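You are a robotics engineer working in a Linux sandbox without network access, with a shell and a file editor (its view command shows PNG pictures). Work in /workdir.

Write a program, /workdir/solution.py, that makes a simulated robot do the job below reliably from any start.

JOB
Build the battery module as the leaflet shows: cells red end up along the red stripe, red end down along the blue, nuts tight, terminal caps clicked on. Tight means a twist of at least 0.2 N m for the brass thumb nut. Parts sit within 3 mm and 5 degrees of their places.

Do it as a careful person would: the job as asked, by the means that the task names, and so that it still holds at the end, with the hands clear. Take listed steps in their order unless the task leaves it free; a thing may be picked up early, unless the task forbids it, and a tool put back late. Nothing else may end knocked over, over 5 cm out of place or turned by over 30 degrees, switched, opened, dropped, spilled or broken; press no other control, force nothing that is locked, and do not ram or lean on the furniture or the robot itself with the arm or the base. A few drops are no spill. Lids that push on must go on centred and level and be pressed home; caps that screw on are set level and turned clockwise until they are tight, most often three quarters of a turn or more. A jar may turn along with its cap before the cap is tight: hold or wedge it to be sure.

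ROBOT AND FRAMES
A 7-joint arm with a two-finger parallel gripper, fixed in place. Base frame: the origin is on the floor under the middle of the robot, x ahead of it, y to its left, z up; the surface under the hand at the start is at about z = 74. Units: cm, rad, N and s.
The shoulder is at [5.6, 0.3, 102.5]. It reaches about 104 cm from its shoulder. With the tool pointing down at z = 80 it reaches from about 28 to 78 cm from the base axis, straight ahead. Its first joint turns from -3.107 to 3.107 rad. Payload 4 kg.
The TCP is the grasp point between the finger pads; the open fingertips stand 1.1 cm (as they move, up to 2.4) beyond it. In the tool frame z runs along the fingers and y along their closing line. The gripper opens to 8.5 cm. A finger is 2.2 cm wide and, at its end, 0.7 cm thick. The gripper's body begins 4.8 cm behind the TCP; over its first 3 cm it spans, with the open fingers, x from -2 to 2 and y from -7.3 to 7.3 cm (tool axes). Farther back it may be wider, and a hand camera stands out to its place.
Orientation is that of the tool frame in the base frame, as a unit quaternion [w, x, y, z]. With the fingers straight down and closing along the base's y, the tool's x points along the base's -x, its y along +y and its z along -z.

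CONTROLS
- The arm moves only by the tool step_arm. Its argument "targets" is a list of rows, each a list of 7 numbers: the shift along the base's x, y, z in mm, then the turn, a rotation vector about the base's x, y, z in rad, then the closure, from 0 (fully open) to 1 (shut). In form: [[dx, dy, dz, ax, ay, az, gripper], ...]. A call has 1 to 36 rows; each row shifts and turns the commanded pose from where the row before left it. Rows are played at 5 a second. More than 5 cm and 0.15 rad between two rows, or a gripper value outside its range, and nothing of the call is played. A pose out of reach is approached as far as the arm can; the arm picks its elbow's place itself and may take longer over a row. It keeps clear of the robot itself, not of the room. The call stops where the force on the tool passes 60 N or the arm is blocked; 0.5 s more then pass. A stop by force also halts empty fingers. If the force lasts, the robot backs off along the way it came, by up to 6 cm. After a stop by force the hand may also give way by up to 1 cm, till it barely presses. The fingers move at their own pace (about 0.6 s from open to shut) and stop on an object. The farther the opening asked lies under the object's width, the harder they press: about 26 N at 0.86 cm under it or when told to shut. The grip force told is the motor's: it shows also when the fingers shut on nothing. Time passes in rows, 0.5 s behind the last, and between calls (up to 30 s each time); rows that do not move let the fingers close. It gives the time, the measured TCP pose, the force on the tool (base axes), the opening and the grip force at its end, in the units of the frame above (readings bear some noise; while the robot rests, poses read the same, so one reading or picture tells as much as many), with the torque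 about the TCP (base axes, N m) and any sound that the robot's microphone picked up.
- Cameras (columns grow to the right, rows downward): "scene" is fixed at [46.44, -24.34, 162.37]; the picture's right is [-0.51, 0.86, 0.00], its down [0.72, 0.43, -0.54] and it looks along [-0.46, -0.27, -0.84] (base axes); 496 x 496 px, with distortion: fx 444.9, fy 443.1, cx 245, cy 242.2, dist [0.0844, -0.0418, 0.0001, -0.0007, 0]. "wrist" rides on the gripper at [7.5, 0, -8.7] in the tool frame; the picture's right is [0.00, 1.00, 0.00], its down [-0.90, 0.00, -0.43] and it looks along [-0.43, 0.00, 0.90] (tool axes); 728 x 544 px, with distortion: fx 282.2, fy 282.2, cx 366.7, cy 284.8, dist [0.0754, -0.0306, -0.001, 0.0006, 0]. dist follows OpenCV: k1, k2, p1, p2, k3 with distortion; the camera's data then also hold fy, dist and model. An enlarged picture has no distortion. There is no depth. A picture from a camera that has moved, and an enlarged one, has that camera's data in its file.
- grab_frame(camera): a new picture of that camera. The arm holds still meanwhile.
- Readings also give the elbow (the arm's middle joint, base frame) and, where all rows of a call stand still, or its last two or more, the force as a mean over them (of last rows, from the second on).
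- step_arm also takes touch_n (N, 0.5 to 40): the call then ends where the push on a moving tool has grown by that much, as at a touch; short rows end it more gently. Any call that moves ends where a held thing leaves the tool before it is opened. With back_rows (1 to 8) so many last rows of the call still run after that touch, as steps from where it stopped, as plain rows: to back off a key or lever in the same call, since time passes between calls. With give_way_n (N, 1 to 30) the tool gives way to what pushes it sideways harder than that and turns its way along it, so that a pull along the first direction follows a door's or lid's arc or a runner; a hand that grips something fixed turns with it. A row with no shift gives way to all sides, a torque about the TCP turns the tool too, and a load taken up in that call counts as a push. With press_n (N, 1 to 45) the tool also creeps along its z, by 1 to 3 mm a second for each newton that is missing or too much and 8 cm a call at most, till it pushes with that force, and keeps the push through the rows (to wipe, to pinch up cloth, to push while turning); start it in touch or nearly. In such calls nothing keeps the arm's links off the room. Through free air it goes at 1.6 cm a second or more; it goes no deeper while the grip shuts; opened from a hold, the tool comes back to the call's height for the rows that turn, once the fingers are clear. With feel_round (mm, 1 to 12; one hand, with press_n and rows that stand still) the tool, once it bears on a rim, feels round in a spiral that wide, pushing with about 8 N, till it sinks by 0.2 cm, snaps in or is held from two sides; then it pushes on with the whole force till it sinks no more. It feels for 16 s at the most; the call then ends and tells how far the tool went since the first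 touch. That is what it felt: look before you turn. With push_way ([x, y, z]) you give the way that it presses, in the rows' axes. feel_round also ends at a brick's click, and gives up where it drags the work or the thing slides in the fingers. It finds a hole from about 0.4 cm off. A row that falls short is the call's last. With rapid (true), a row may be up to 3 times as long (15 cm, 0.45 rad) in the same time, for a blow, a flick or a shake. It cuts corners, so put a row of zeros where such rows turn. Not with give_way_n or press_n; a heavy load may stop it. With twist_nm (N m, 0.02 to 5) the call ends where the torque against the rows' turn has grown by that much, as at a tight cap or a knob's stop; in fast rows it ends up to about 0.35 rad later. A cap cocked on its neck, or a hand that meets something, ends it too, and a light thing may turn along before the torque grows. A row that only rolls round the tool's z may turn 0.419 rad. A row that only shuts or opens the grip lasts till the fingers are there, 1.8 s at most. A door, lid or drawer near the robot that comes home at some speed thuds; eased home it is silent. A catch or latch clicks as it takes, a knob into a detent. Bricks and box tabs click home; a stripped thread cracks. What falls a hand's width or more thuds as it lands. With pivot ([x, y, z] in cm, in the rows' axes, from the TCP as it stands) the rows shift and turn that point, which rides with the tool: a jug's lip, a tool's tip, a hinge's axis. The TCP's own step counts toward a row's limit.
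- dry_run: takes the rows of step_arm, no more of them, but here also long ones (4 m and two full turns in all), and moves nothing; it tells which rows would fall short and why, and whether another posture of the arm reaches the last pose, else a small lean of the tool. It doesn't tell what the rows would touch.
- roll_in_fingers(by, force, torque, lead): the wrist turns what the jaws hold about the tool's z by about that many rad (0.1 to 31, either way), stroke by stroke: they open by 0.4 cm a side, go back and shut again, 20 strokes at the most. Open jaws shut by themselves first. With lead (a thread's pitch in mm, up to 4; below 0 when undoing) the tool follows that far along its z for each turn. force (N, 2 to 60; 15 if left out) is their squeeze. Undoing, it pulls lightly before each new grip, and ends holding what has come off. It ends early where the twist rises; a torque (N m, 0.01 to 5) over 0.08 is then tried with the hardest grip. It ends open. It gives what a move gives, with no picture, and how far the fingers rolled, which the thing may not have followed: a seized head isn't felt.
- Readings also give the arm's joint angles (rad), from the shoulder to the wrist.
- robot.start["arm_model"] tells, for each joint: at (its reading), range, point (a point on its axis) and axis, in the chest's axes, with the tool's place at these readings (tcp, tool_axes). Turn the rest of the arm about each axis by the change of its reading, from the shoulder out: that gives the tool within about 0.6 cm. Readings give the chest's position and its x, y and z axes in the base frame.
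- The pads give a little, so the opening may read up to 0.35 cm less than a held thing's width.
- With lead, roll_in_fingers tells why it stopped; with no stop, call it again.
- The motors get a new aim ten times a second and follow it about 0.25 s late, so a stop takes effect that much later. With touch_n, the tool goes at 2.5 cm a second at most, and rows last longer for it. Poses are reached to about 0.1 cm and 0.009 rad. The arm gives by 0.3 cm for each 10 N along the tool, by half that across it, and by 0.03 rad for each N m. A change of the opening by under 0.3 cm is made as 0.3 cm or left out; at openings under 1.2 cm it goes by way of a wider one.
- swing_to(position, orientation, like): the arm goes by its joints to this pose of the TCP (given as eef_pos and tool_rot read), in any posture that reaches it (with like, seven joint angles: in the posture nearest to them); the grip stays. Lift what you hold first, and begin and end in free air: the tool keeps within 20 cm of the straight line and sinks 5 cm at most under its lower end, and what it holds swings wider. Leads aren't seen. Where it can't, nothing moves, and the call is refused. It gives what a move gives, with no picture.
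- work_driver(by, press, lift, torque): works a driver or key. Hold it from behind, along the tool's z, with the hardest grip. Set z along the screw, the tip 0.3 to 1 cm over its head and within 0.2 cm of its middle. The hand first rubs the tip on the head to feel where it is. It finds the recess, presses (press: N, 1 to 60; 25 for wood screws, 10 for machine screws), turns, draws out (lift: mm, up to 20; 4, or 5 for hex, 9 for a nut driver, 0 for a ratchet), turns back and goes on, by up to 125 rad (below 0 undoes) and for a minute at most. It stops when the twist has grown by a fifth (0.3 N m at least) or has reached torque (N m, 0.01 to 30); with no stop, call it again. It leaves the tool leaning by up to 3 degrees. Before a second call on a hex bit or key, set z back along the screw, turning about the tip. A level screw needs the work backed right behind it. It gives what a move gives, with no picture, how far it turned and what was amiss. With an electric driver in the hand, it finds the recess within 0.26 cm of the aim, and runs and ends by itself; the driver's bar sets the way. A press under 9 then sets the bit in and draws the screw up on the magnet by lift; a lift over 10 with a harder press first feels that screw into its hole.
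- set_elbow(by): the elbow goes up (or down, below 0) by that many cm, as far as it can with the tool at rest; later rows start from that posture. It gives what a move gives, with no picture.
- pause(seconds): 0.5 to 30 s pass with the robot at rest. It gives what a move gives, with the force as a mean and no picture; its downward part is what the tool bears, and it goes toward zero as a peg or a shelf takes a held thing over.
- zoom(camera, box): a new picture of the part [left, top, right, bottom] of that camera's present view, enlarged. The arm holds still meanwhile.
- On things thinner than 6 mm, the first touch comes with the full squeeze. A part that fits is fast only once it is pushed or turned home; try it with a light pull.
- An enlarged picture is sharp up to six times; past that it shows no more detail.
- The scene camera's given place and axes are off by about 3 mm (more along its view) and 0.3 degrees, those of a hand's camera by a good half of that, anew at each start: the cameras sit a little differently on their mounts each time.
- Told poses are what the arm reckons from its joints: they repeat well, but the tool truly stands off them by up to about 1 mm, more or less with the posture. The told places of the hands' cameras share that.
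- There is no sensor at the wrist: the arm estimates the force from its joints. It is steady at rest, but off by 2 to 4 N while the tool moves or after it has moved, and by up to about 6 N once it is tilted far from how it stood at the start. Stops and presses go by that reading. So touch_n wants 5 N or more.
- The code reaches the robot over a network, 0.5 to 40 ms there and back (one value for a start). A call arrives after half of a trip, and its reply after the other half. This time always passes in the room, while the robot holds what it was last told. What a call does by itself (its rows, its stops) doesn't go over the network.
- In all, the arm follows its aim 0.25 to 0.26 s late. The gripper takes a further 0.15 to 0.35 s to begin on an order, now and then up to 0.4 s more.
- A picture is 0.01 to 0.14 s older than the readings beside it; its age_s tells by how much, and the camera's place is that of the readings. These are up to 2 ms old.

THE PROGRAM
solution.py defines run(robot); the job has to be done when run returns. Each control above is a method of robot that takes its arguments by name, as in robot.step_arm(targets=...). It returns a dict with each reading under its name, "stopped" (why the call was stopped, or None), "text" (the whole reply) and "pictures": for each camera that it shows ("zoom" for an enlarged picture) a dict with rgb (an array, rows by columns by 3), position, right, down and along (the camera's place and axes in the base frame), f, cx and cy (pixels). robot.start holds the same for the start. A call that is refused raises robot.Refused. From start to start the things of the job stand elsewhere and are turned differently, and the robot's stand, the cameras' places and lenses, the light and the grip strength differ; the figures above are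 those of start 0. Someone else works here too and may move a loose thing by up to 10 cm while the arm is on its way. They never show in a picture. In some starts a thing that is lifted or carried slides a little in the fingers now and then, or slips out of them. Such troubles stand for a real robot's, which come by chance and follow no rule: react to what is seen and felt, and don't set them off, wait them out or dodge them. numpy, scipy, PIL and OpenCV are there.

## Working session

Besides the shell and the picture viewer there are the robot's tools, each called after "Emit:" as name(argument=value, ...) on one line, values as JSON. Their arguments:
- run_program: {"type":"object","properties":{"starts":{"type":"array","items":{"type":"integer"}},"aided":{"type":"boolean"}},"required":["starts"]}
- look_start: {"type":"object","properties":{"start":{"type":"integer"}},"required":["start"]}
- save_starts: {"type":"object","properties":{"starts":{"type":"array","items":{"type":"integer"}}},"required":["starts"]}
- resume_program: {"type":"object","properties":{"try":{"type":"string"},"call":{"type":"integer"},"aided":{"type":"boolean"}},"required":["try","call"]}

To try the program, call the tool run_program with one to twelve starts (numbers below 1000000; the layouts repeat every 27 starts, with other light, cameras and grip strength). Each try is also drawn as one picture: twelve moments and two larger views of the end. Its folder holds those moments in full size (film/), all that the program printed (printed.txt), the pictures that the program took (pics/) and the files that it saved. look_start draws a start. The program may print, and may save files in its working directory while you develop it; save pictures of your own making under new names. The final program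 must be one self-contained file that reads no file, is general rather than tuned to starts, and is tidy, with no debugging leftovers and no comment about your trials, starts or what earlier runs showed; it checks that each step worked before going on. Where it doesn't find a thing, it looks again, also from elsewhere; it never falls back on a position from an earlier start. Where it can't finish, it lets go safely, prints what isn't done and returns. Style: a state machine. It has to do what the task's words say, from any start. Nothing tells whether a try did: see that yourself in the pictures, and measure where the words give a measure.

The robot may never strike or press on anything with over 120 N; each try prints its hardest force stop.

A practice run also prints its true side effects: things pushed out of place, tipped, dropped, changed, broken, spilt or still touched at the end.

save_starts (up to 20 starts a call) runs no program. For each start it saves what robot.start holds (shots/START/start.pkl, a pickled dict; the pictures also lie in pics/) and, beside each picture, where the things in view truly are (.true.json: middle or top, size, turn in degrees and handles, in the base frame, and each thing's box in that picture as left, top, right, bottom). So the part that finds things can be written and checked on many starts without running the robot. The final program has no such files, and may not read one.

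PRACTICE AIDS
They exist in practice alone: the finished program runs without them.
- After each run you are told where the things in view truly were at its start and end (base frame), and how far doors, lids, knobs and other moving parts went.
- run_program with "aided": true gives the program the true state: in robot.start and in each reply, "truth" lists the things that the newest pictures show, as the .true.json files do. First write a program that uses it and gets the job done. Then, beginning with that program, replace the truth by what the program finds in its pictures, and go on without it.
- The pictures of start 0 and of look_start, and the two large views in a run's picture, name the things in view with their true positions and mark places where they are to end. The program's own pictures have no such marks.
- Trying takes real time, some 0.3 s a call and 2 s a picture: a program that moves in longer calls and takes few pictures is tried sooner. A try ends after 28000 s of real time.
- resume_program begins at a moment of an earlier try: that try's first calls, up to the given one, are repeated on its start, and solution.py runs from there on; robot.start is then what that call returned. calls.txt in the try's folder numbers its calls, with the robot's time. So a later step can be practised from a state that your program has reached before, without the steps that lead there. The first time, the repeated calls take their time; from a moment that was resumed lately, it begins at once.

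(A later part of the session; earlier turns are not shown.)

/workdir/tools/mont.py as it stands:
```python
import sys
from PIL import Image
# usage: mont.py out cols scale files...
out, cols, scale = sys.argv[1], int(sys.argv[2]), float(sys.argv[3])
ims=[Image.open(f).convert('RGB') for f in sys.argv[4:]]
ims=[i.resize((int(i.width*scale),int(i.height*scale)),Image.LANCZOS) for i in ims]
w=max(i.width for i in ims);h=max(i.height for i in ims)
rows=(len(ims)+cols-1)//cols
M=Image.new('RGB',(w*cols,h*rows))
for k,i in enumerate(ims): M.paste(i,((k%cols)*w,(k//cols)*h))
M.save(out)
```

```bash
cd /workdir; cat > /tmp/a.py <<'EOF'
import pickle, json, numpy as np
from PIL import Image
for s in list(range(14)):
    d=pickle.load(open(f'shots/{s}/start.pkl','rb'))
    Image.fromarray(d['pictures']['scene']['rgb']).save(f'out/s{s:02d}.png')
    Image.fromarray(d['pictures']['wrist']['rgb']).save(f'out/w{s:02d}.png')
    t=json.load(open(f'shots/{s}/pics/000_scene.true.json'))['things']
    p=d['pictures']['scene']
    print(s, d['eef_pos'], d['tool_rot'], d['joint angles'], p['position'], p['along'],p['f'], p['rgb'].shape, d['pictures']['wrist']['rgb'].shape,d['pictures']['wrist']['f'])
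    for x in t:
        if 'round' in x['name']: print('      cell',x['centre'],x['yaw'],x['tilt'], end='')
        else: print('\n   ',x['name'],x['centre'],x['size'],x['yaw'],x['tilt'], end='')
    print()
EOF
python3 /tmp/a.py; python3 tools/mont.py out/a.png 4 1 out/s0[1-8].png; python3 tools/mont.py out/b.png 3 1 out/s09.png out/s1*.png
```

```text
0 [-19.08, -32.44, 103.55] [0.0, 0.0, 1.0, 0.0] [-2.232, 0.258, 0.0, 1.592, 0.0, 1.292, -0.909] [ 46.44 -24.34 162.37] [-0.4609 -0.2747 -0.8439] 444.9 (496, 496, 3) (544, 728, 3) 282.2

    module base [4.5, -67.5, 79.0] [19.6, 10.0, 10.0] 171.0 0
    cooling plate [6.6, -32.9, 75.3] [10.4, 1.6, 2.6] 136.0 0
    upper cell frame [-28.4, -57.6, 76.6] [17.6, 6.0, 3.2] 14.0 6
    clamp plate [-22.8, -67.8, 75.6] [17.6, 5.4, 0.8] -170.0 0      cell [32.5, -59.8, 77.6] -163.0 0      cell [29.1, -60.8, 77.6] -163.0 0      cell [25.7, -61.9, 77.6] -163.0 180      cell [20.0, -48.4, 77.2] -67.0 0      cell [33.9, -64.4, 77.6] -163.0 180      cell [30.5, -65.4, 77.6] -163.0 0      cell [27.0, -66.5, 77.6] -163.0 0      cell [23.6, -67.5, 77.6] -163.0 180
    nickel bus bar [-1.5, -41.9, 75.3] [11.6, 1.6, 2.6] 6.0 0
    copper bus bar [-12.9, -54.7, 75.3] [11.6, 1.6, 2.6] -89.0 0
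    red terminal cap [-15.7, -29.3, 74.8] [1.5, 1.5, 1.5] 151.0 0
    black terminal cap [7.9, -51.7, 74.8] [1.5, 1.5, 1.5] 145.0 0
1 [51.79, -16.7, 99.78] [0.001, 0.0, 1.0, -0.001] [0.084, 0.515, 0.707, 1.435, -0.337, 1.314, -2.498] [ 22.72  28.08 163.95] [ 0.3845 -0.325  -0.864 ] 582.6 (496, 496, 3) (544, 728, 3) 282.2

    module base [63.0, -4.3, 79.0] [19.6, 10.0, 10.0] -86.0 0
    cooling plate [49.1, 7.6, 75.3] [10.4, 1.6, 2.6] 74.0 0
    upper cell frame [44.0, -29.5, 75.6] [17.6, 6.0, 3.2] -96.0 0
    clamp plate [75.1, -30.7, 75.6] [17.6, 5.4, 0.8] -102.0 0      cell [60.9, 21.4, 77.6] -98.0 0      cell [60.4, 17.8, 77.6] -98.0 0      cell [59.9, 14.3, 77.6] -98.0 180      cell [46.8, -6.3, 77.2] -51.0 0      cell [65.6, 20.7, 77.6] -98.0 180      cell [65.1, 17.2, 77.6] -98.0 0      cell [64.6, 13.6, 77.6] -98.0 0      cell [64.1, 10.0, 77.6] -98.0 180
    nickel bus bar [56.9, -30.5, 75.3] [11.6, 1.6, 2.6] -100.0 0
    copper bus bar [74.1, -9.7, 75.3] [11.6, 1.6, 2.6] 74.0 0
    red terminal cap [57.7, -20.9, 74.8] [1.5, 1.5, 1.5] 175.0 0
    black terminal cap [49.5, -16.0, 74.8] [1.5, 1.5, 1.5] -107.0 0
2 [14.3, -43.68, 103.05] [0.0, 0.0, 1.0, 0.001] [-1.386, 0.342, 0.0, 1.489, 0.0, 1.311, -1.754] [ 37.73  25.69 154.68] [-0.0826 -0.7104 -0.6989] 458.8 (496, 496, 3) (544, 728, 3) 282.2

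    module base [45.2, -59.0, 79.0] [19.6, 10.0, 10.0] 153.0 0
    cooling plate [62.1, -39.8, 75.3] [10.4, 1.6, 2.6] -14.0 0
    upper cell frame [30.0, -70.1, 76.8] [17.6, 6.0, 3.2] -143.0 0
    clamp plate [35.7, -77.7, 75.6] [17.6, 5.4, 0.8] -143.0 0      cell [55.5, -21.6, 77.6] -116.0 0      cell [53.9, -24.9, 77.6] -116.0 0      cell [52.4, -28.1, 77.6] -116.0 180      cell [28.2, -39.8, 77.2] 66.0 0      cell [59.8, -23.7, 77.6] -116.0 180      cell [58.3, -27.0, 77.6] -116.0 0      cell [56.7, -30.2, 77.6] -116.0 0      cell [55.2, -33.5, 77.6] -116.0 180
    nickel bus bar [21.9, -33.9, 75.3] [11.6, 1.6, 2.6] 173.0 0
    copper bus bar [24.5, -58.3, 75.3] [11.6, 1.6, 2.6] -152.0 0
    red terminal cap [11.3, -73.7, 74.8] [1.5, 1.5, 1.5] -152.0 0
    black terminal cap [33.1, -45.9, 74.8] [1.5, 1.5, 1.5] -116.0 0
3 [44.84, -9.76, 106.15] [-0.001, 0.0, 1.0, 0.0] [0.072, 0.227, 0.41, 1.564, -0.091, 1.372, -2.794] [-58.44 -81.61 224.54] [ 0.5645  0.238  -0.7904] 669.3 (496, 496, 3) (544, 728, 3) 282.2

    module base [48.4, -46.5, 79.0] [19.6, 10.0, 10.0] 42.0 0
    cooling plate [58.0, -50.6, 75.3] [10.4, 1.6, 2.6] 35.0 0
    upper cell frame [11.0, -51.8, 75.6] [17.6, 6.0, 3.2] -46.0 0
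    clamp plate [32.8, -73.7, 75.6] [17.6, 5.4, 0.8] -143.0 0      cell [69.3, -27.3, 77.6] -121.0 0      cell [67.5, -30.4, 77.6] -121.0 0      cell [65.6, -33.5, 77.6] -121.0 180      cell [46.8, -26.3, 77.2] -150.0 0      cell [73.4, -29.7, 77.6] -121.0 180      cell [71.6, -32.8, 77.6] -121.0 0      cell [69.8, -35.9, 77.6] -121.0 0      cell [68.0, -39.0, 77.6] -121.0 180
    nickel bus bar [25.2, -36.8, 75.3] [11.6, 1.6, 2.6] 49.0 0
    copper bus bar [28.0, -44.5, 75.3] [11.6, 1.6, 2.6] 35.0 0
    red terminal cap [34.8, -46.4, 74.8] [1.5, 1.5, 1.5] 60.0 0
    black terminal cap [40.4, -42.5, 74.8] [1.5, 1.5, 1.5] -79.0 0
4 [2.7, -37.53, 106.65] [0.0, -0.001, 1.0, 0.0] [-1.653, 0.164, 0.012, 1.611, -0.003, 1.367, -1.475] [-65.83 -79.31 160.53] [ 0.7859  0.2577 -0.5621] 669.3 (496, 496, 3) (544, 728, 3) 282.2

    module base [41.5, -53.8, 79.0] [19.6, 10.0, 10.0] 48.0 0
    cooling plate [15.5, -50.4, 75.3] [10.4, 1.6, 2.6] 36.0 0
    upper cell frame [24.4, -70.3, 76.8] [17.6, 6.0, 3.2] 43.0 0
    clamp plate [31.0, -76.0, 75.6] [17.6, 5.4, 0.8] -130.0 0      cell [67.8, -31.2, 77.6] -158.0 0      cell [64.4, -32.6, 77.6] -158.0 0      cell [61.1, -33.9, 77.6] -158.0 180      cell [41.1, -27.1, 77.2] -16.0 0      cell [69.6, -35.7, 77.6] -158.0 180      cell [66.2, -37.0, 77.6] -158.0 0      cell [62.9, -38.4, 77.6] -158.0 0      cell [59.5, -39.7, 77.6] -158.0 180
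    nickel bus bar [25.7, -41.3, 75.3] [11.6, 1.6, 2.6] 24.0 0
    copper bus bar [13.1, -60.4, 75.3] [11.6, 1.6, 2.6] 141.0 0
    red terminal cap [23.0, -58.6, 74.8] [1.5, 1.5, 1.5] -127.0 0
    black terminal cap [28.0, -52.0, 74.8] [1.5, 1.5, 1.5] -5.0 0
5 [44.66, -10.82, 105.88] [0.0, -0.001, 1.0, 0.0] [0.066, 0.23, 0.44, 1.571, -0.099, 1.361, -2.756] [ 35.42  41.03 167.62] [ 0.1869 -0.472  -0.8616] 455.4 (496, 496, 3) (544, 728, 3) 282.2

    module base [66.7, -9.9, 79.0] [19.6, 10.0, 10.0] -171.0 0
    cooling plate [70.8, 22.3, 75.3] [10.4, 1.6, 2.6] -63.0 0
    upper cell frame [64.3, -36.2, 76.8] [17.6, 6.0, 3.2] -82.0 0
    clamp plate [74.2, -35.0, 75.6] [17.6, 5.4, 0.8] -99.0 0      cell [63.4, 12.6, 77.6] -106.0 0      cell [62.4, 9.2, 77.6] -106.0 0      cell [61.5, 5.7, 77.6] -106.0 180      cell [42.0, 12.4, 77.2] -74.0 0      cell [68.1, 11.3, 77.6] -106.0 180      cell [67.1, 7.8, 77.6] -106.0 0      cell [66.1, 4.4, 77.6] -106.0 0      cell [65.1, 0.9, 77.6] -106.0 180
    nickel bus bar [45.5, -17.8, 75.3] [11.6, 1.6, 2.6] 9.0 0
    copper bus bar [53.8, -29.1, 75.3] [11.6, 1.6, 2.6] -96.0 0
    red terminal cap [43.2, -26.0, 74.8] [1.5, 1.5, 1.5] -162.0 0
    black terminal cap [49.8, -4.8, 74.8] [1.5, 1.5, 1.5] -86.0 0
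6 [48.41, -24.77, 100.05] [0.0, 0.0, 1.0, 0.0] [-0.218, 0.49, 0.503, 1.408, -0.237, 1.302, -2.407] [-28.39 -54.05 149.38] [ 0.7501  0.1514 -0.6438] 473.7 (496, 496, 3) (544, 728, 3) 282.2

    module base [53.2, -47.5, 79.0] [19.6, 10.0, 10.0] 55.0 0
    cooling plate [42.9, -22.8, 75.3] [10.4, 1.6, 2.6] -144.0 0
    upper cell frame [34.3, -63.3, 76.8] [17.6, 6.0, 3.2] -139.0 0
    clamp plate [40.5, -70.5, 75.6] [17.6, 5.4, 0.8] -139.0 0      cell [63.0, -21.5, 77.6] -132.0 0      cell [60.6, -24.2, 77.6] -132.0 0      cell [58.2, -26.9, 77.6] -132.0 180      cell [49.5, -27.9, 77.2] 4.0 0      cell [66.6, -24.7, 77.6] -132.0 180      cell [64.2, -27.4, 77.6] -132.0 0      cell [61.8, -30.1, 77.6] -132.0 0      cell [59.4, -32.8, 77.6] -132.0 180
    nickel bus bar [29.4, -37.2, 75.3] [11.6, 1.6, 2.6] 69.0 0
    copper bus bar [25.2, -55.7, 75.3] [11.6, 1.6, 2.6] 165.0 0
    red terminal cap [37.0, -44.9, 74.8] [1.5, 1.5, 1.5] -152.0 0
    black terminal cap [38.1, -38.0, 74.8] [1.5, 1.5, 1.5] -32.0 0
7 [45.69, -5.25, 104.49] [0.0, 0.001, 1.0, 0.0] [2.107, -0.852, 1.339, 1.623, 0.833, 1.709, 2.409] [ 10.5  -75.92 141.77] [ 0.4789  0.6284 -0.613 ] 532.2 (496, 496, 3) (544, 728, 3) 282.2

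    module base [65.3, -14.7, 79.0] [19.6, 10.0, 10.0] -161.0 0
    cooling plate [54.9, 7.7, 75.3] [10.4, 1.6, 2.6] 89.0 0
    upper cell frame [59.8, -40.8, 76.6] [17.6, 6.0, 3.2] 55.0 7
    clamp plate [72.1, -36.3, 75.6] [17.6, 5.4, 0.8] -86.0 0      cell [64.5, 22.2, 77.6] -114.0 0      cell [63.0, 18.9, 77.6] -114.0 0      cell [61.5, 15.6, 77.6] -114.0 180      cell [50.2, 10.7, 77.2] 38.0 0      cell [68.8, 20.2, 77.6] -114.0 180      cell [67.4, 16.9, 77.6] -114.0 0      cell [65.9, 13.6, 77.6] -114.0 0      cell [64.4, 10.3, 77.6] -114.0 180
    nickel bus bar [43.0, -44.1, 75.3] [11.6, 1.6, 2.6] 47.0 0
    copper bus bar [44.2, -5.1, 75.3] [11.6, 1.6, 2.6] -67.0 0
    red terminal cap [60.8, -26.7, 74.8] [1.5, 1.5, 1.5] -97.0 0
    black terminal cap [41.2, -13.5, 74.8] [1.5, 1.5, 1.5] 153.0 0
8 [23.85, -39.32, 107.61] [0.0, 0.0, 1.0, 0.0] [-1.154, 0.29, -0.007, 1.415, 0.002, 1.435, -1.997] [ 71.84  19.15 157.09] [-0.2803 -0.5309 -0.7998] 438.9 (496, 496, 3) (544, 728, 3) 282.2

    module base [53.2, -12.1, 79.0] [19.6, 10.0, 10.0] 74.0 0
    cooling plate [78.1, -36.9, 75.3] [10.4, 1.6, 2.6] 42.0 0
    upper cell frame [47.4, -49.9, 75.6] [17.6, 6.0, 3.2] 109.0 0
    clamp plate [37.6, -65.4, 75.6] [17.6, 5.4, 0.8] -138.0 0      cell [62.6, -24.7, 77.6] -131.0 0      cell [60.3, -27.4, 77.6] -131.0 0      cell [57.9, -30.1, 77.6] -131.0 180      cell [60.5, -42.8, 77.2] 77.0 0      cell [66.2, -27.8, 77.6] -131.0 180      cell [63.9, -30.5, 77.6] -131.0 0      cell [61.5, -33.2, 77.6] -131.0 0      cell [59.1, -35.9, 77.6] -131.0 180
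    nickel bus bar [34.0, -36.9, 75.3] [11.6, 1.6, 2.6] 134.0 0
    copper bus bar [46.4, -33.8, 75.3] [11.6, 1.6, 2.6] 47.0 0
    red terminal cap [22.5, -50.2, 74.8] [1.5, 1.5, 1.5] 148.0 0
    black terminal cap [41.4, -48.1, 74.8] [1.5, 1.5, 1.5] -116.0 0
9 [19.95, -41.47, 100.54] [0.0, 0.0, 1.0, -0.001] [-1.237, 0.342, 0.016, 1.573, -0.005, 1.225, -1.887] [-85.71  -0.82 176.01] [ 0.6532 -0.341  -0.676 ] 643.5 (496, 496, 3) (544, 728, 3) 282.2

    module base [0.2, -62.3, 79.0] [19.6, 10.0, 10.0] 144.0 0
    cooling plate [23.9, -67.1, 75.3] [10.4, 1.6, 2.6] -6.0 0
    upper cell frame [-27.2, -53.1, 75.6] [17.6, 6.0, 3.2] 130.0 0
    clamp plate [-21.6, -70.4, 75.6] [17.6, 5.4, 0.8] -177.0 0      cell [26.4, -54.2, 77.6] -180.0 0      cell [19.6, -43.3, 77.2] -55.0 0      cell [19.2, -54.3, 77.6] -180.0 180      cell [-0.6, -40.0, 77.2] -83.0 0      cell [26.4, -59.0, 77.6] -180.0 180      cell [22.8, -59.0, 77.6] -180.0 0      cell [19.2, -59.1, 77.6] -180.0 0      cell [15.6, -59.1, 77.6] -180.0 180
    nickel bus bar [5.6, -34.7, 75.3] [11.6, 1.6, 2.6] -17.0 0
    copper bus bar [-1.9, -49.7, 75.3] [11.6, 1.6, 2.6] 178.0 0
    red terminal cap [-14.9, -33.3, 74.8] [1.5, 1.5, 1.5] -73.0 0
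    black terminal cap [-28.9, -41.4, 74.8] [1.5, 1.5, 1.5] -74.0 0
10 [14.04, -43.84, 105.39] [0.0, 0.0, 1.0, -0.001] [-1.381, 0.33, 0.016, 1.431, -0.005, 1.381, -1.745] [ 64.63   6.57 159.57] [-0.3105 -0.5686 -0.7618] 470.9 (496, 496, 3) (544, 728, 3) 282.2

    module base [44.0, -60.0, 79.0] [19.6, 10.0, 10.0] 78.0 0
    cooling plate [73.6, -37.4, 75.3] [10.4, 1.6, 2.6] 124.0 0
    upper cell frame [18.6, -72.9, 76.3] [17.6, 6.0, 3.2] -113.0 4
    clamp plate [30.6, -82.7, 75.6] [17.6, 5.4, 0.8] -126.0 0      cell [61.0, -37.6, 77.6] -156.0 0      cell [57.7, -39.1, 77.6] -156.0 0      cell [54.4, -40.6, 77.6] -156.0 180      cell [35.7, -40.0, 77.2] -180.0 0      cell [62.9, -42.0, 77.6] -156.0 180      cell [59.7, -43.4, 77.6] -156.0 0      cell [56.4, -44.9, 77.6] -156.0 0      cell [53.1, -46.4, 77.6] -156.0 180
    nickel bus bar [3.8, -67.5, 75.3] [11.6, 1.6, 2.6] 0.0 0
    copper bus bar [8.9, -56.4, 75.3] [11.6, 1.6, 2.6] -173.0 0
    red terminal cap [21.9, -42.1, 74.8] [1.5, 1.5, 1.5] -29.0 0
    black terminal cap [36.4, -45.8, 74.8] [1.5, 1.5, 1.5] -147.0 0
11 [6.54, -37.04, 109.26] [0.0, 0.0, 1.0, 0.0] [-1.56, 0.14, -0.002, 1.557, 0.0, 1.445, -1.581] [ 48.19  12.89 158.34] [-0.1166 -0.6381 -0.761 ] 446.9 (496, 496, 3) (544, 728, 3) 282.2

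    module base [44.2, -53.0, 79.0] [19.6, 10.0, 10.0] -141.0 0
    cooling plate [39.4, -25.1, 75.3] [10.4, 1.6, 2.6] 118.0 0
    upper cell frame [27.5, -72.6, 76.8] [17.6, 6.0, 3.2] -132.0 0
    clamp plate [34.6, -78.9, 75.6] [17.6, 5.4, 0.8] -132.0 0      cell [68.2, -29.8, 77.6] -168.0 0      cell [64.7, -30.6, 77.6] -168.0 0      cell [61.2, -31.3, 77.6] -168.0 180      cell [26.8, -49.4, 77.2] -124.0 0      cell [69.2, -34.5, 77.6] -168.0 180      cell [65.7, -35.3, 77.6] -168.0 0      cell [62.2, -36.0, 77.6] -168.0 0      cell [58.7, -36.8, 77.6] -168.0 180
    nickel bus bar [9.4, -65.9, 75.3] [11.6, 1.6, 2.6] 58.0 0
    copper bus bar [53.8, -59.7, 75.3] [11.6, 1.6, 2.6] 69.0 0
    red terminal cap [16.9, -58.0, 74.8] [1.5, 1.5, 1.5] 106.0 0
    black terminal cap [16.0, -53.6, 74.8] [1.5, 1.5, 1.5] 22.0 0
12 [41.77, 19.19, 104.82] [0.0, 0.0, 1.0, 0.0] [0.019, 0.304, -0.634, 1.555, 0.182, 1.344, 2.47] [ 12.12 -45.35 155.79] [ 0.4575  0.4902 -0.7419] 521.7 (496, 496, 3) (544, 728, 3) 282.2

    module base [68.4, 1.9, 79.0] [19.6, 10.0, 10.0] 109.0 0
    cooling plate [37.7, 16.6, 75.3] [10.4, 1.6, 2.6] -90.0 0
    upper cell frame [44.2, -7.1, 75.6] [17.6, 6.0, 3.2] 104.0 0
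    clamp plate [71.7, -21.1, 75.6] [17.6, 5.4, 0.8] -91.0 0      cell [63.5, 34.4, 77.6] -116.0 0      cell [61.9, 31.2, 77.6] -116.0 0      cell [60.3, 27.9, 77.6] -116.0 180      cell [46.4, 18.4, 77.2] -169.0 0      cell [67.8, 32.3, 77.6] -116.0 180      cell [66.2, 29.1, 77.6] -116.0 0      cell [64.6, 25.8, 77.6] -116.0 0      cell [63.0, 22.6, 77.6] -116.0 180
    nickel bus bar [44.8, -20.9, 75.3] [11.6, 1.6, 2.6] 9.0 0
    copper bus bar [57.2, -31.0, 75.3] [11.6, 1.6, 2.6] 176.0 0
    red terminal cap [55.6, -11.5, 74.8] [1.5, 1.5, 1.5] -112.0 0
    black terminal cap [56.2, -2.1, 74.8] [1.5, 1.5, 1.5] 132.0 0
13 [20.15, -40.35, 108.2] [0.0, 0.0, 1.0, -0.001] [-1.22, 0.276, 0.021, 1.415, -0.005, 1.449, -1.901] [ 49.    17.26 161.84] [-0.1207 -0.6247 -0.7715] 455.6 (496, 496, 3) (544, 728, 3) 282.2

    module base [56.2, -52.7, 79.0] [19.6, 10.0, 10.0] -111.0 0
    cooling plate [77.6, -39.9, 75.3] [10.4, 1.6, 2.6] 11.0 0
    upper cell frame [37.8, -65.6, 76.8] [17.6, 6.0, 3.2] -170.0 0
    clamp plate [39.5, -75.0, 75.6] [17.6, 5.4, 0.8] -170.0 0      cell [58.4, -26.3, 77.6] -140.0 0      cell [55.7, -28.7, 77.6] -140.0 0      cell [52.9, -31.0, 77.6] -140.0 180      cell [42.5, -38.1, 77.2] -123.0 0      cell [61.5, -30.0, 77.6] -140.0 180      cell [58.8, -32.3, 77.6] -140.0 0      cell [56.0, -34.6, 77.6] -140.0 0      cell [53.3, -37.0, 77.6] -140.0 180
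    nickel bus bar [22.9, -48.8, 75.3] [11.6, 1.6, 2.6] 102.0 0
    copper bus bar [27.1, -61.1, 75.3] [11.6, 1.6, 2.6] -127.0 0
    red terminal cap [41.7, -47.3, 74.8] [1.5, 1.5, 1.5] 75.0 0
    black terminal cap [37.8, -50.3, 74.8] [1.5, 1.5, 1.5] -137.0 0
```

View /workdir/out/a.png

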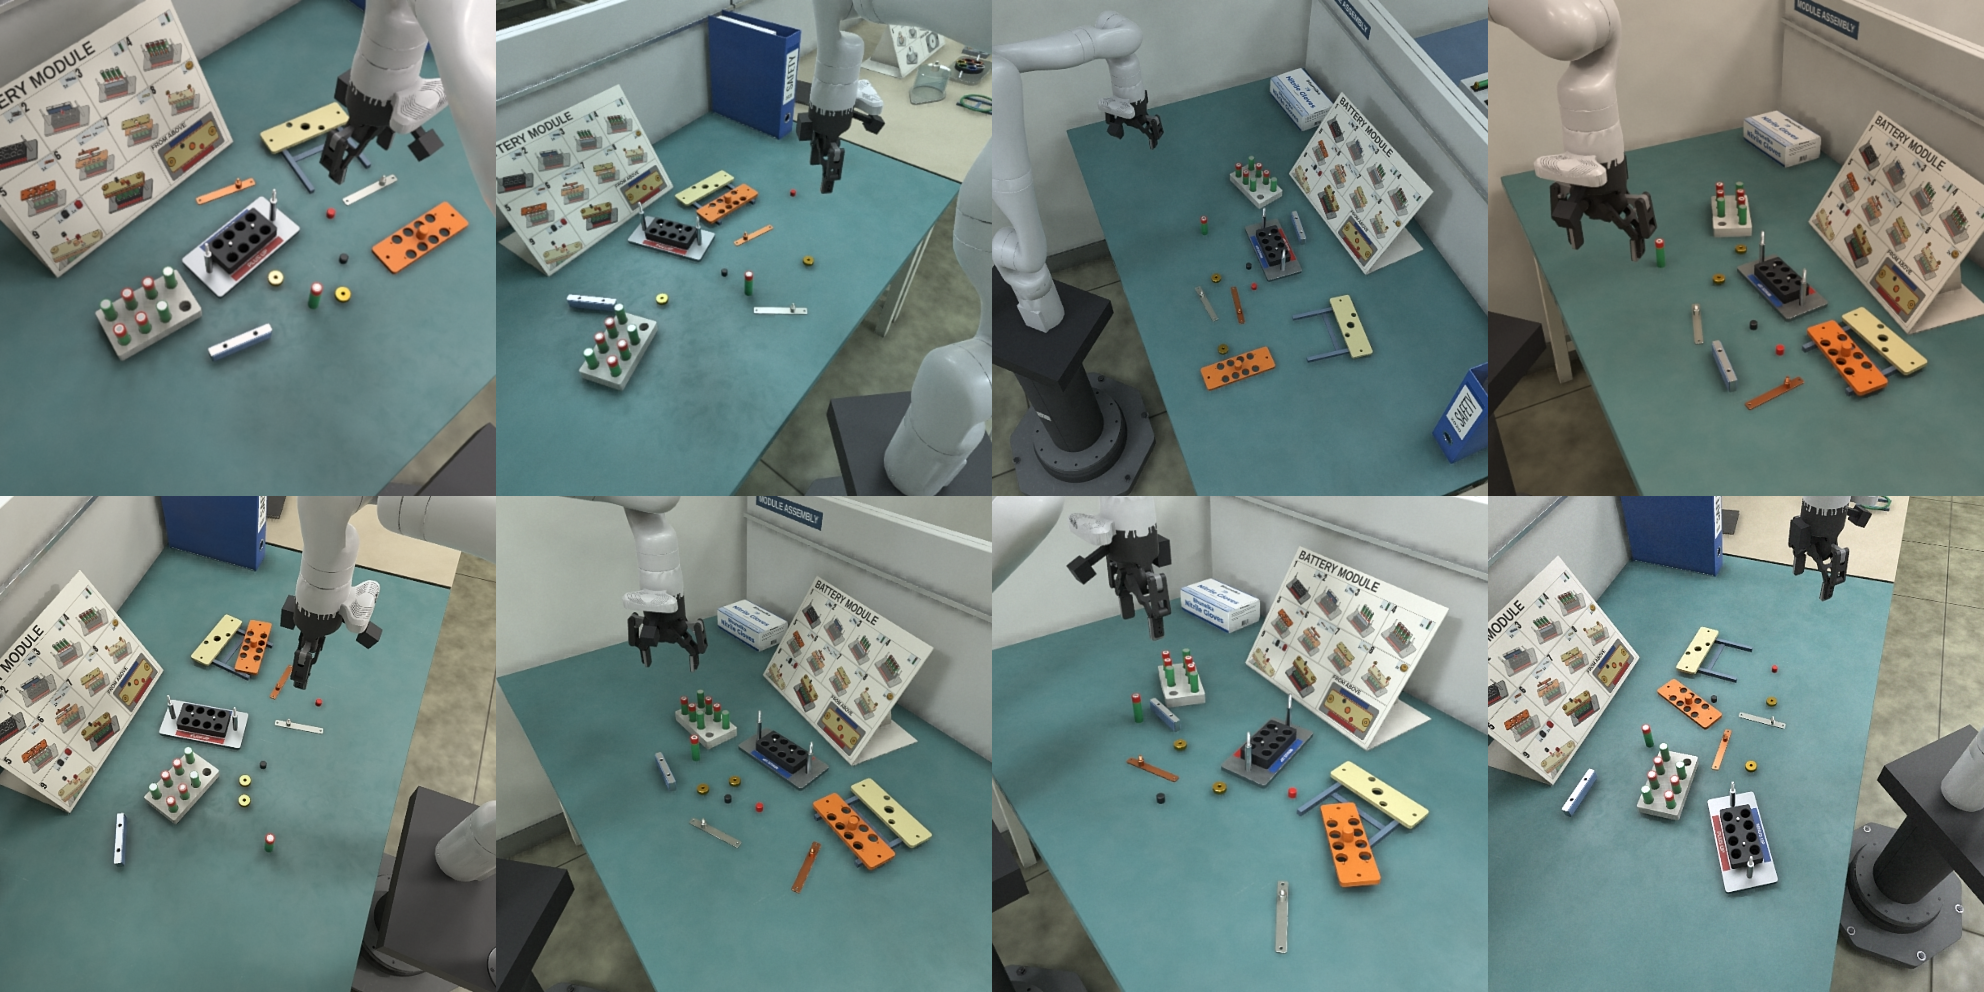

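View /workdir/out/b.png

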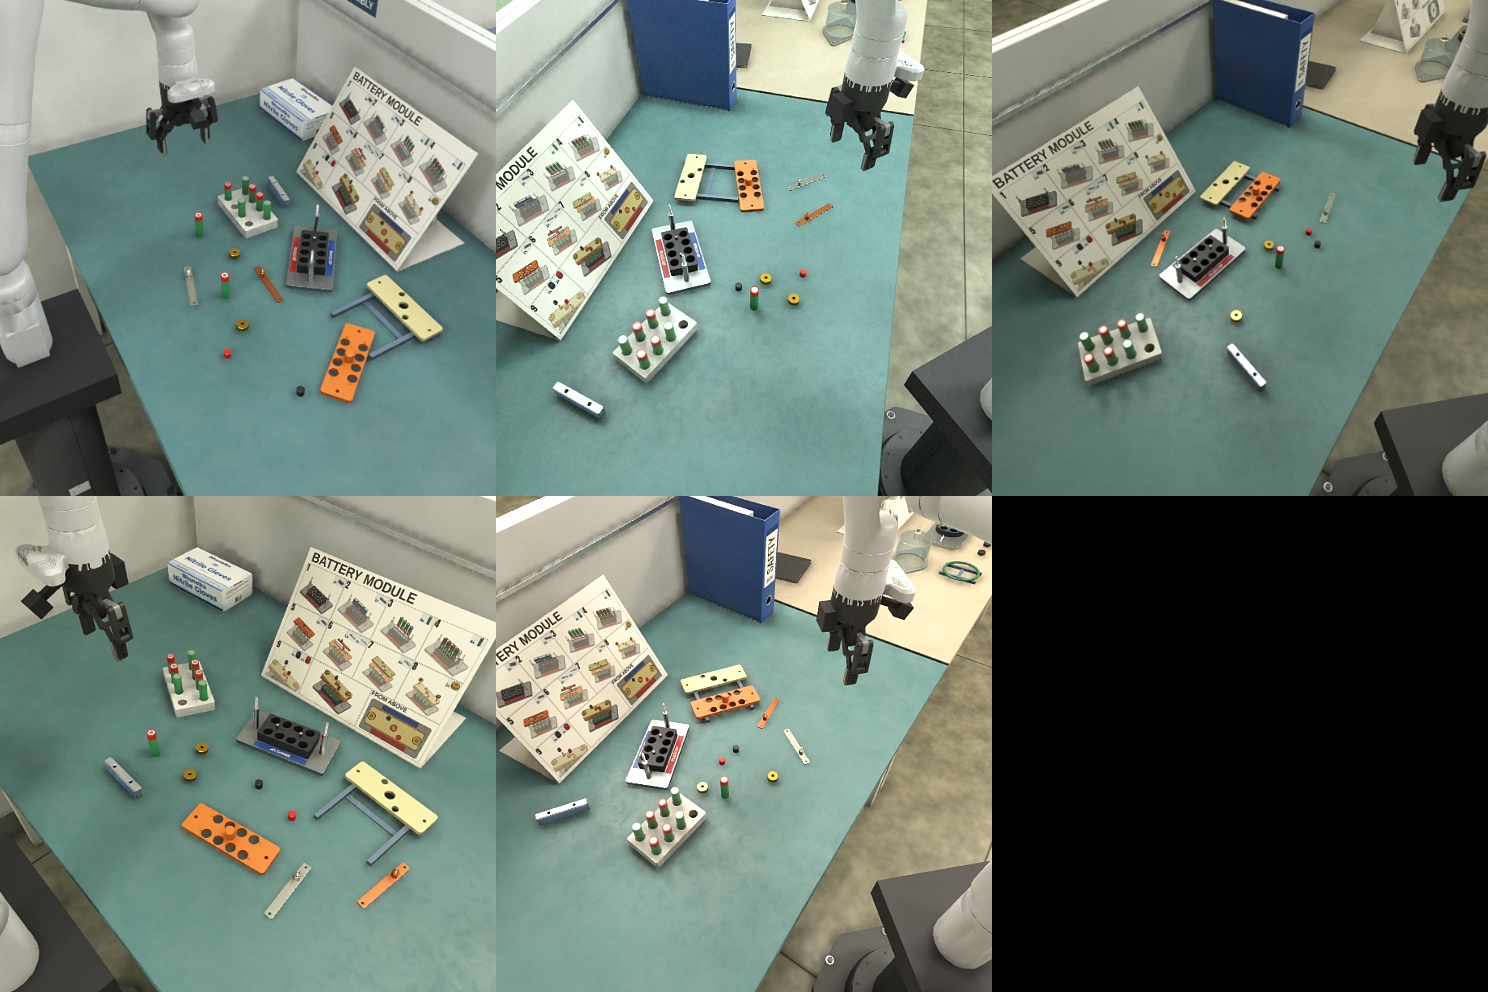

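```bash
cd /workdir; cat > /tmp/a.py <<'EOF'
import pickle, json, numpy as np
for s in list(range(14)):
  for ss in (s,s+27):
    d=pickle.load(open(f'shots/{ss}/start.pkl','rb'))
    t=json.load(open(f'shots/{ss}/pics/000_scene.true.json'))['things']
    p=d['pictures']['scene']
    R=lambda x: round(float(np.hypot(x['centre'][0]-6,x['centre'][1])),0)
    n={x['name']:x for x in t}
    print(ss, d['eef_pos'], p['position'],p['f'], n['module base']['centre'][:2], n['module base']['yaw'],'R base',R(n['module base']),'clamp',R(n['clamp plate']),'frame',R(n['upper cell frame']),'cool',R(n['cooling plate']),'cell',max(R(x) for x in t if 'round' in x['name']), 'ni',R(n['nickel bus bar']),'cu',R(n['copper bus bar']), d['pictures']['wrist']['cx'],d['pictures']['wrist']['dist'][:2])
EOF
python3 /tmp/a.py
cat > solution.py <<'EOF'
import numpy as np
def run(robot):
    for box in ([275,60,365,150],[320,75,410,165],[360,95,450,185],[405,115,495,205],[305,125,375,195],[340,140,420,220],[385,165,465,245],[260,140,340,220],[300,160,380,240],[345,190,435,280],[270,100,350,180],[235,195,345,285]):
        r = robot.zoom(camera='scene', box=box)
EOF
```

```text
0 [-19.08, -32.44, 103.55] [ 46.44 -24.34 162.37] 444.9 [4.5, -67.5] 171.0 R base 68.0 clamp 74.0 frame 67.0 cool 33.0 cell 70.0 ni 43.0 cu 58.0 366.7 [ 0.0754 -0.0306]
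27 [6.25, -45.57, 104.93] [ 35.49 -10.7  163.15] 472.0 [4.5, -67.5] 171.0 R base 68.0 clamp 74.0 frame 67.0 cool 33.0 cell 70.0 ni 43.0 cu 58.0 366.7 [ 0.0754 -0.0306]
1 [51.79, -16.7, 99.78] [ 22.72  28.08 163.95] 582.6 [63.0, -4.3] -86.0 R base 57.0 clamp 76.0 frame 48.0 cool 44.0 cell 63.0 ni 59.0 cu 69.0 366.7 [ 0.0754 -0.0306]
28 [36.25, -28.43, 100.44] [ 23.61  38.31 157.78] 465.9 [63.0, -4.3] -86.0 R base 57.0 clamp 76.0 frame 48.0 cool 44.0 cell 63.0 ni 59.0 cu 69.0 366.7 [ 0.0754 -0.0306]
2 [14.3, -43.68, 103.05] [ 37.73  25.69 154.68] 458.8 [45.2, -59.0] 153.0 R base 71.0 clamp 83.0 frame 74.0 cool 69.0 cell 60.0 ni 37.0 cu 61.0 366.7 [ 0.0754 -0.0306]
29 [17.05, -40.58, 99.12] [ 61.92   9.52 161.99] 417.3 [45.2, -59.0] 153.0 R base 71.0 clamp 83.0 frame 74.0 cool 69.0 cell 60.0 ni 37.0 cu 61.0 366.7 [ 0.0754 -0.0306]
3 [44.84, -9.76, 106.15] [-58.44 -81.61 224.54] 669.3 [48.4, -46.5] 42.0 R base 63.0 clamp 78.0 frame 52.0 cool 73.0 cell 74.0 ni 42.0 cu 50.0 366.7 [ 0.0754 -0.0306]
30 [50.66, -19.47, 101.41] [-68.17 -68.52 160.87] 666.2 [48.4, -46.5] 42.0 R base 63.0 clamp 78.0 frame 52.0 cool 73.0 cell 74.0 ni 42.0 cu 50.0 366.7 [ 0.0754 -0.0306]
4 [2.7, -37.53, 106.65] [-65.83 -79.31 160.53] 669.3 [41.5, -53.8] 48.0 R base 64.0 clamp 80.0 frame 73.0 cool 51.0 cell 73.0 ni 46.0 cu 61.0 366.7 [ 0.0754 -0.0306]
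31 [14.03, -43.78, 100.91] [ 47.83  31.3  143.24] 461.9 [41.5, -53.8] 48.0 R base 64.0 clamp 80.0 frame 73.0 cool 51.0 cell 73.0 ni 46.0 cu 61.0 366.7 [ 0.0754 -0.0306]
5 [44.66, -10.82, 105.88] [ 35.42  41.03 167.62] 455.4 [66.7, -9.9] -171.0 R base 62.0 clamp 77.0 frame 69.0 cool 69.0 cell 63.0 ni 43.0 cu 56.0 366.7 [ 0.0754 -0.0306]
32 [45.19, 8.35, 106.8] [  0.27 -70.85 135.98] 513.9 [66.7, -9.9] -171.0 R base 62.0 clamp 77.0 frame 69.0 cool 69.0 cell 63.0 ni 43.0 cu 56.0 366.7 [ 0.0754 -0.0306]
6 [48.41, -24.77, 100.05] [-28.39 -54.05 149.38] 473.7 [53.2, -47.5] 55.0 R base 67.0 clamp 78.0 frame 69.0 cool 43.0 cell 65.0 ni 44.0 cu 59.0 366.7 [ 0.0754 -0.0306]
33 [37.58, -26.44, 108.37] [ 65.54  23.95 152.83] 416.8 [53.1, -47.5] 55.0 R base 67.0 clamp 78.0 frame 69.0 cool 43.0 cell 65.0 ni 44.0 cu 59.0 366.7 [ 0.0754 -0.0306]
7 [45.69, -5.25, 104.49] [ 10.5  -75.92 141.77] 532.2 [65.3, -14.7] -161.0 R base 61.0 clamp 75.0 frame 68.0 cool 50.0 cell 66.0 ni 58.0 cu 39.0 366.7 [ 0.0754 -0.0306]
34 [33.54, -34.18, 104.85] [  1.48  40.28 144.47] 470.8 [65.3, -14.7] -161.0 R base 61.0 clamp 75.0 frame 68.0 cool 50.0 cell 66.0 ni 58.0 cu 39.0 366.7 [ 0.0754 -0.0306]
8 [23.85, -39.32, 107.61] [ 71.84  19.15 157.09] 438.9 [53.2, -12.1] 74.0 R base 49.0 clamp 73.0 frame 65.0 cool 81.0 cell 69.0 ni 46.0 cu 53.0 366.7 [ 0.0754 -0.0306]
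35 [53.6, -9.02, 98.68] [-15.62 -61.83 153.91] 450.5 [53.2, -12.2] 74.0 R base 49.0 clamp 73.0 frame 65.0 cool 81.0 cell 69.0 ni 46.0 cu 53.0 366.7 [ 0.0754 -0.0306]
9 [19.95, -41.47, 100.54] [-85.71  -0.82 176.01] 643.5 [0.2, -62.3] 144.0 R base 63.0 clamp 76.0 frame 63.0 cool 69.0 cell 62.0 ni 35.0 cu 50.0 366.7 [ 0.0754 -0.0306]
36 [-18.52, -42.03, 101.93] [ 59.79   1.55 138.79] 462.8 [0.2, -62.3] 144.0 R base 63.0 clamp 76.0 frame 63.0 cool 69.0 cell 62.0 ni 35.0 cu 50.0 366.7 [ 0.0754 -0.0306]
10 [14.04, -43.84, 105.39] [ 64.63   6.57 159.57] 470.9 [44.0, -60.0] 78.0 R base 71.0 clamp 86.0 frame 74.0 cool 77.0 cell 71.0 ni 68.0 cu 56.0 366.7 [ 0.0754 -0.0306]
37 [-2.47, -37.54, 109.52] [-22.12 -67.51 165.07] 483.6 [44.0, -60.0] 78.0 R base 71.0 clamp 86.0 frame 74.0 cool 77.0 cell 71.0 ni 68.0 cu 56.0 366.7 [ 0.0754 -0.0306]
11 [6.54, -37.04, 109.26] [ 48.19  12.89 158.34] 446.9 [44.2, -53.0] -141.0 R base 65.0 clamp 84.0 frame 76.0 cool 42.0 cell 72.0 ni 66.0 cu 76.0 366.7 [ 0.0754 -0.0306]
38 [16.08, -43.09, 106.94] [ 64.34   1.5  162.03] 494.3 [44.2, -53.0] -141.0 R base 65.0 clamp 84.0 frame 76.0 cool 42.0 cell 72.0 ni 66.0 cu 76.0 366.7 [ 0.0754 -0.0306]
12 [41.77, 19.19, 104.82] [ 12.12 -45.35 155.79] 521.7 [68.4, 1.9] 109.0 R base 62.0 clamp 69.0 frame 39.0 cool 36.0 cell 70.0 ni 44.0 cu 60.0 366.7 [ 0.0754 -0.0306]
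39 [30.75, 29.93, 108.05] [ 22.37 -65.08 141.99] 514.4 [68.4, 1.9] 109.0 R base 62.0 clamp 69.0 frame 39.0 cool 36.0 cell 70.0 ni 44.0 cu 60.0 366.7 [ 0.0754 -0.0306]
13 [20.15, -40.35, 108.2] [ 49.    17.26 161.84] 455.6 [56.2, -52.7] -111.0 R base 73.0 clamp 82.0 frame 73.0 cool 82.0 cell 63.0 ni 52.0 cu 65.0 366.7 [ 0.0754 -0.0306]
40 [4.25, -45.78, 104.64] [ -6.38 -83.3  160.01] 559.3 [56.2, -52.7] -111.0 R base 73.0 clamp 82.0 frame 73.0 cool 82.0 cell 63.0 ni 52.0 cu 65.0 366.7 [ 0.0754 -0.0306]
```

Emit:
run_program(starts=[12])

```text
start 12: the program ran to its end; ended at 0 s after 12 calls; force stops 0; side effects: none; picture: runs/004_start12/film.png
truly, at the start (base frame, cm): module base middle [68.4, 1.9, 79.0], turned 109.0 degrees; cooling plate middle [37.7, 16.6, 75.3], turned -90.0 degrees; upper cell frame middle [44.2, -7.1, 75.6], turned 104.0 degrees; clamp plate middle [71.7, -21.1, 75.6], turned -91.0 degrees; round battery cell middle [63.5, 34.4, 77.6], turned -116.0 degrees; round battery cell middle [61.9, 31.2, 77.6], turned -116.0 degrees; round battery cell middle [60.3, 27.9, 77.6], turned -116.0 degrees; round battery cell middle [46.4, 18.4, 77.2], turned -169.0 degrees; round battery cell middle [67.8, 32.3, 77.6], turned -116.0 degrees; round battery cell middle [66.2, 29.1, 77.6], turned -116.0 degrees; round battery cell middle [64.6, 25.8, 77.6], turned -116.0 degrees; round battery cell middle [63.0, 22.6, 77.6], turned -116.0 degrees; nickel bus bar middle [44.8, -20.9, 75.3], turned 9.0 degrees; copper bus bar middle [57.2, -31.0, 75.3], turned 176.0 degrees; red terminal cap middle [55.6, -11.5, 74.8], turned -112.0 degrees; black terminal cap middle [56.2, -2.1, 74.8], turned 132.0 degrees
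truly, at the end (base frame, cm): module base middle [68.4, 1.9, 79.0], turned 109.0 degrees; cooling plate middle [37.7, 16.6, 75.3], turned -90.0 degrees; upper cell frame middle [44.2, -7.1, 75.6], turned 104.0 degrees; clamp plate middle [71.7, -21.1, 75.6], turned -91.0 degrees; round battery cell middle [63.5, 34.4, 77.6], turned -116.0 degrees; round battery cell middle [61.9, 31.2, 77.6], turned -116.0 degrees; round battery cell middle [60.3, 27.9, 77.6], turned -116.0 degrees; round battery cell middle [46.4, 18.4, 77.2], turned -169.0 degrees; round battery cell middle [67.8, 32.3, 77.6], turned -116.0 degrees; round battery cell middle [66.2, 29.1, 77.6], turned -116.0 degrees; round battery cell middle [64.6, 25.8, 77.6], turned -116.0 degrees; round battery cell middle [63.0, 22.6, 77.6], turned -116.0 degrees; nickel bus bar middle [44.8, -20.9, 75.3], turned 9.0 degrees; copper bus bar middle [57.2, -31.0, 75.3], turned 176.0 degrees; red terminal cap middle [55.6, -11.5, 74.8], turned -112.0 degrees; black terminal cap middle [56.2, -2.1, 74.8], turned 132.0 degrees
```

```bash
cd /workdir; P=runs/004_start12/pics; python3 tools/mont.py out/a.png 3 1.2 $P/002_zoom.png $P/005_zoom.png $P/006_zoom.png $P/008_zoom.png $P/009_zoom.png $P/010_zoom.png
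```

```text
(no output)
```

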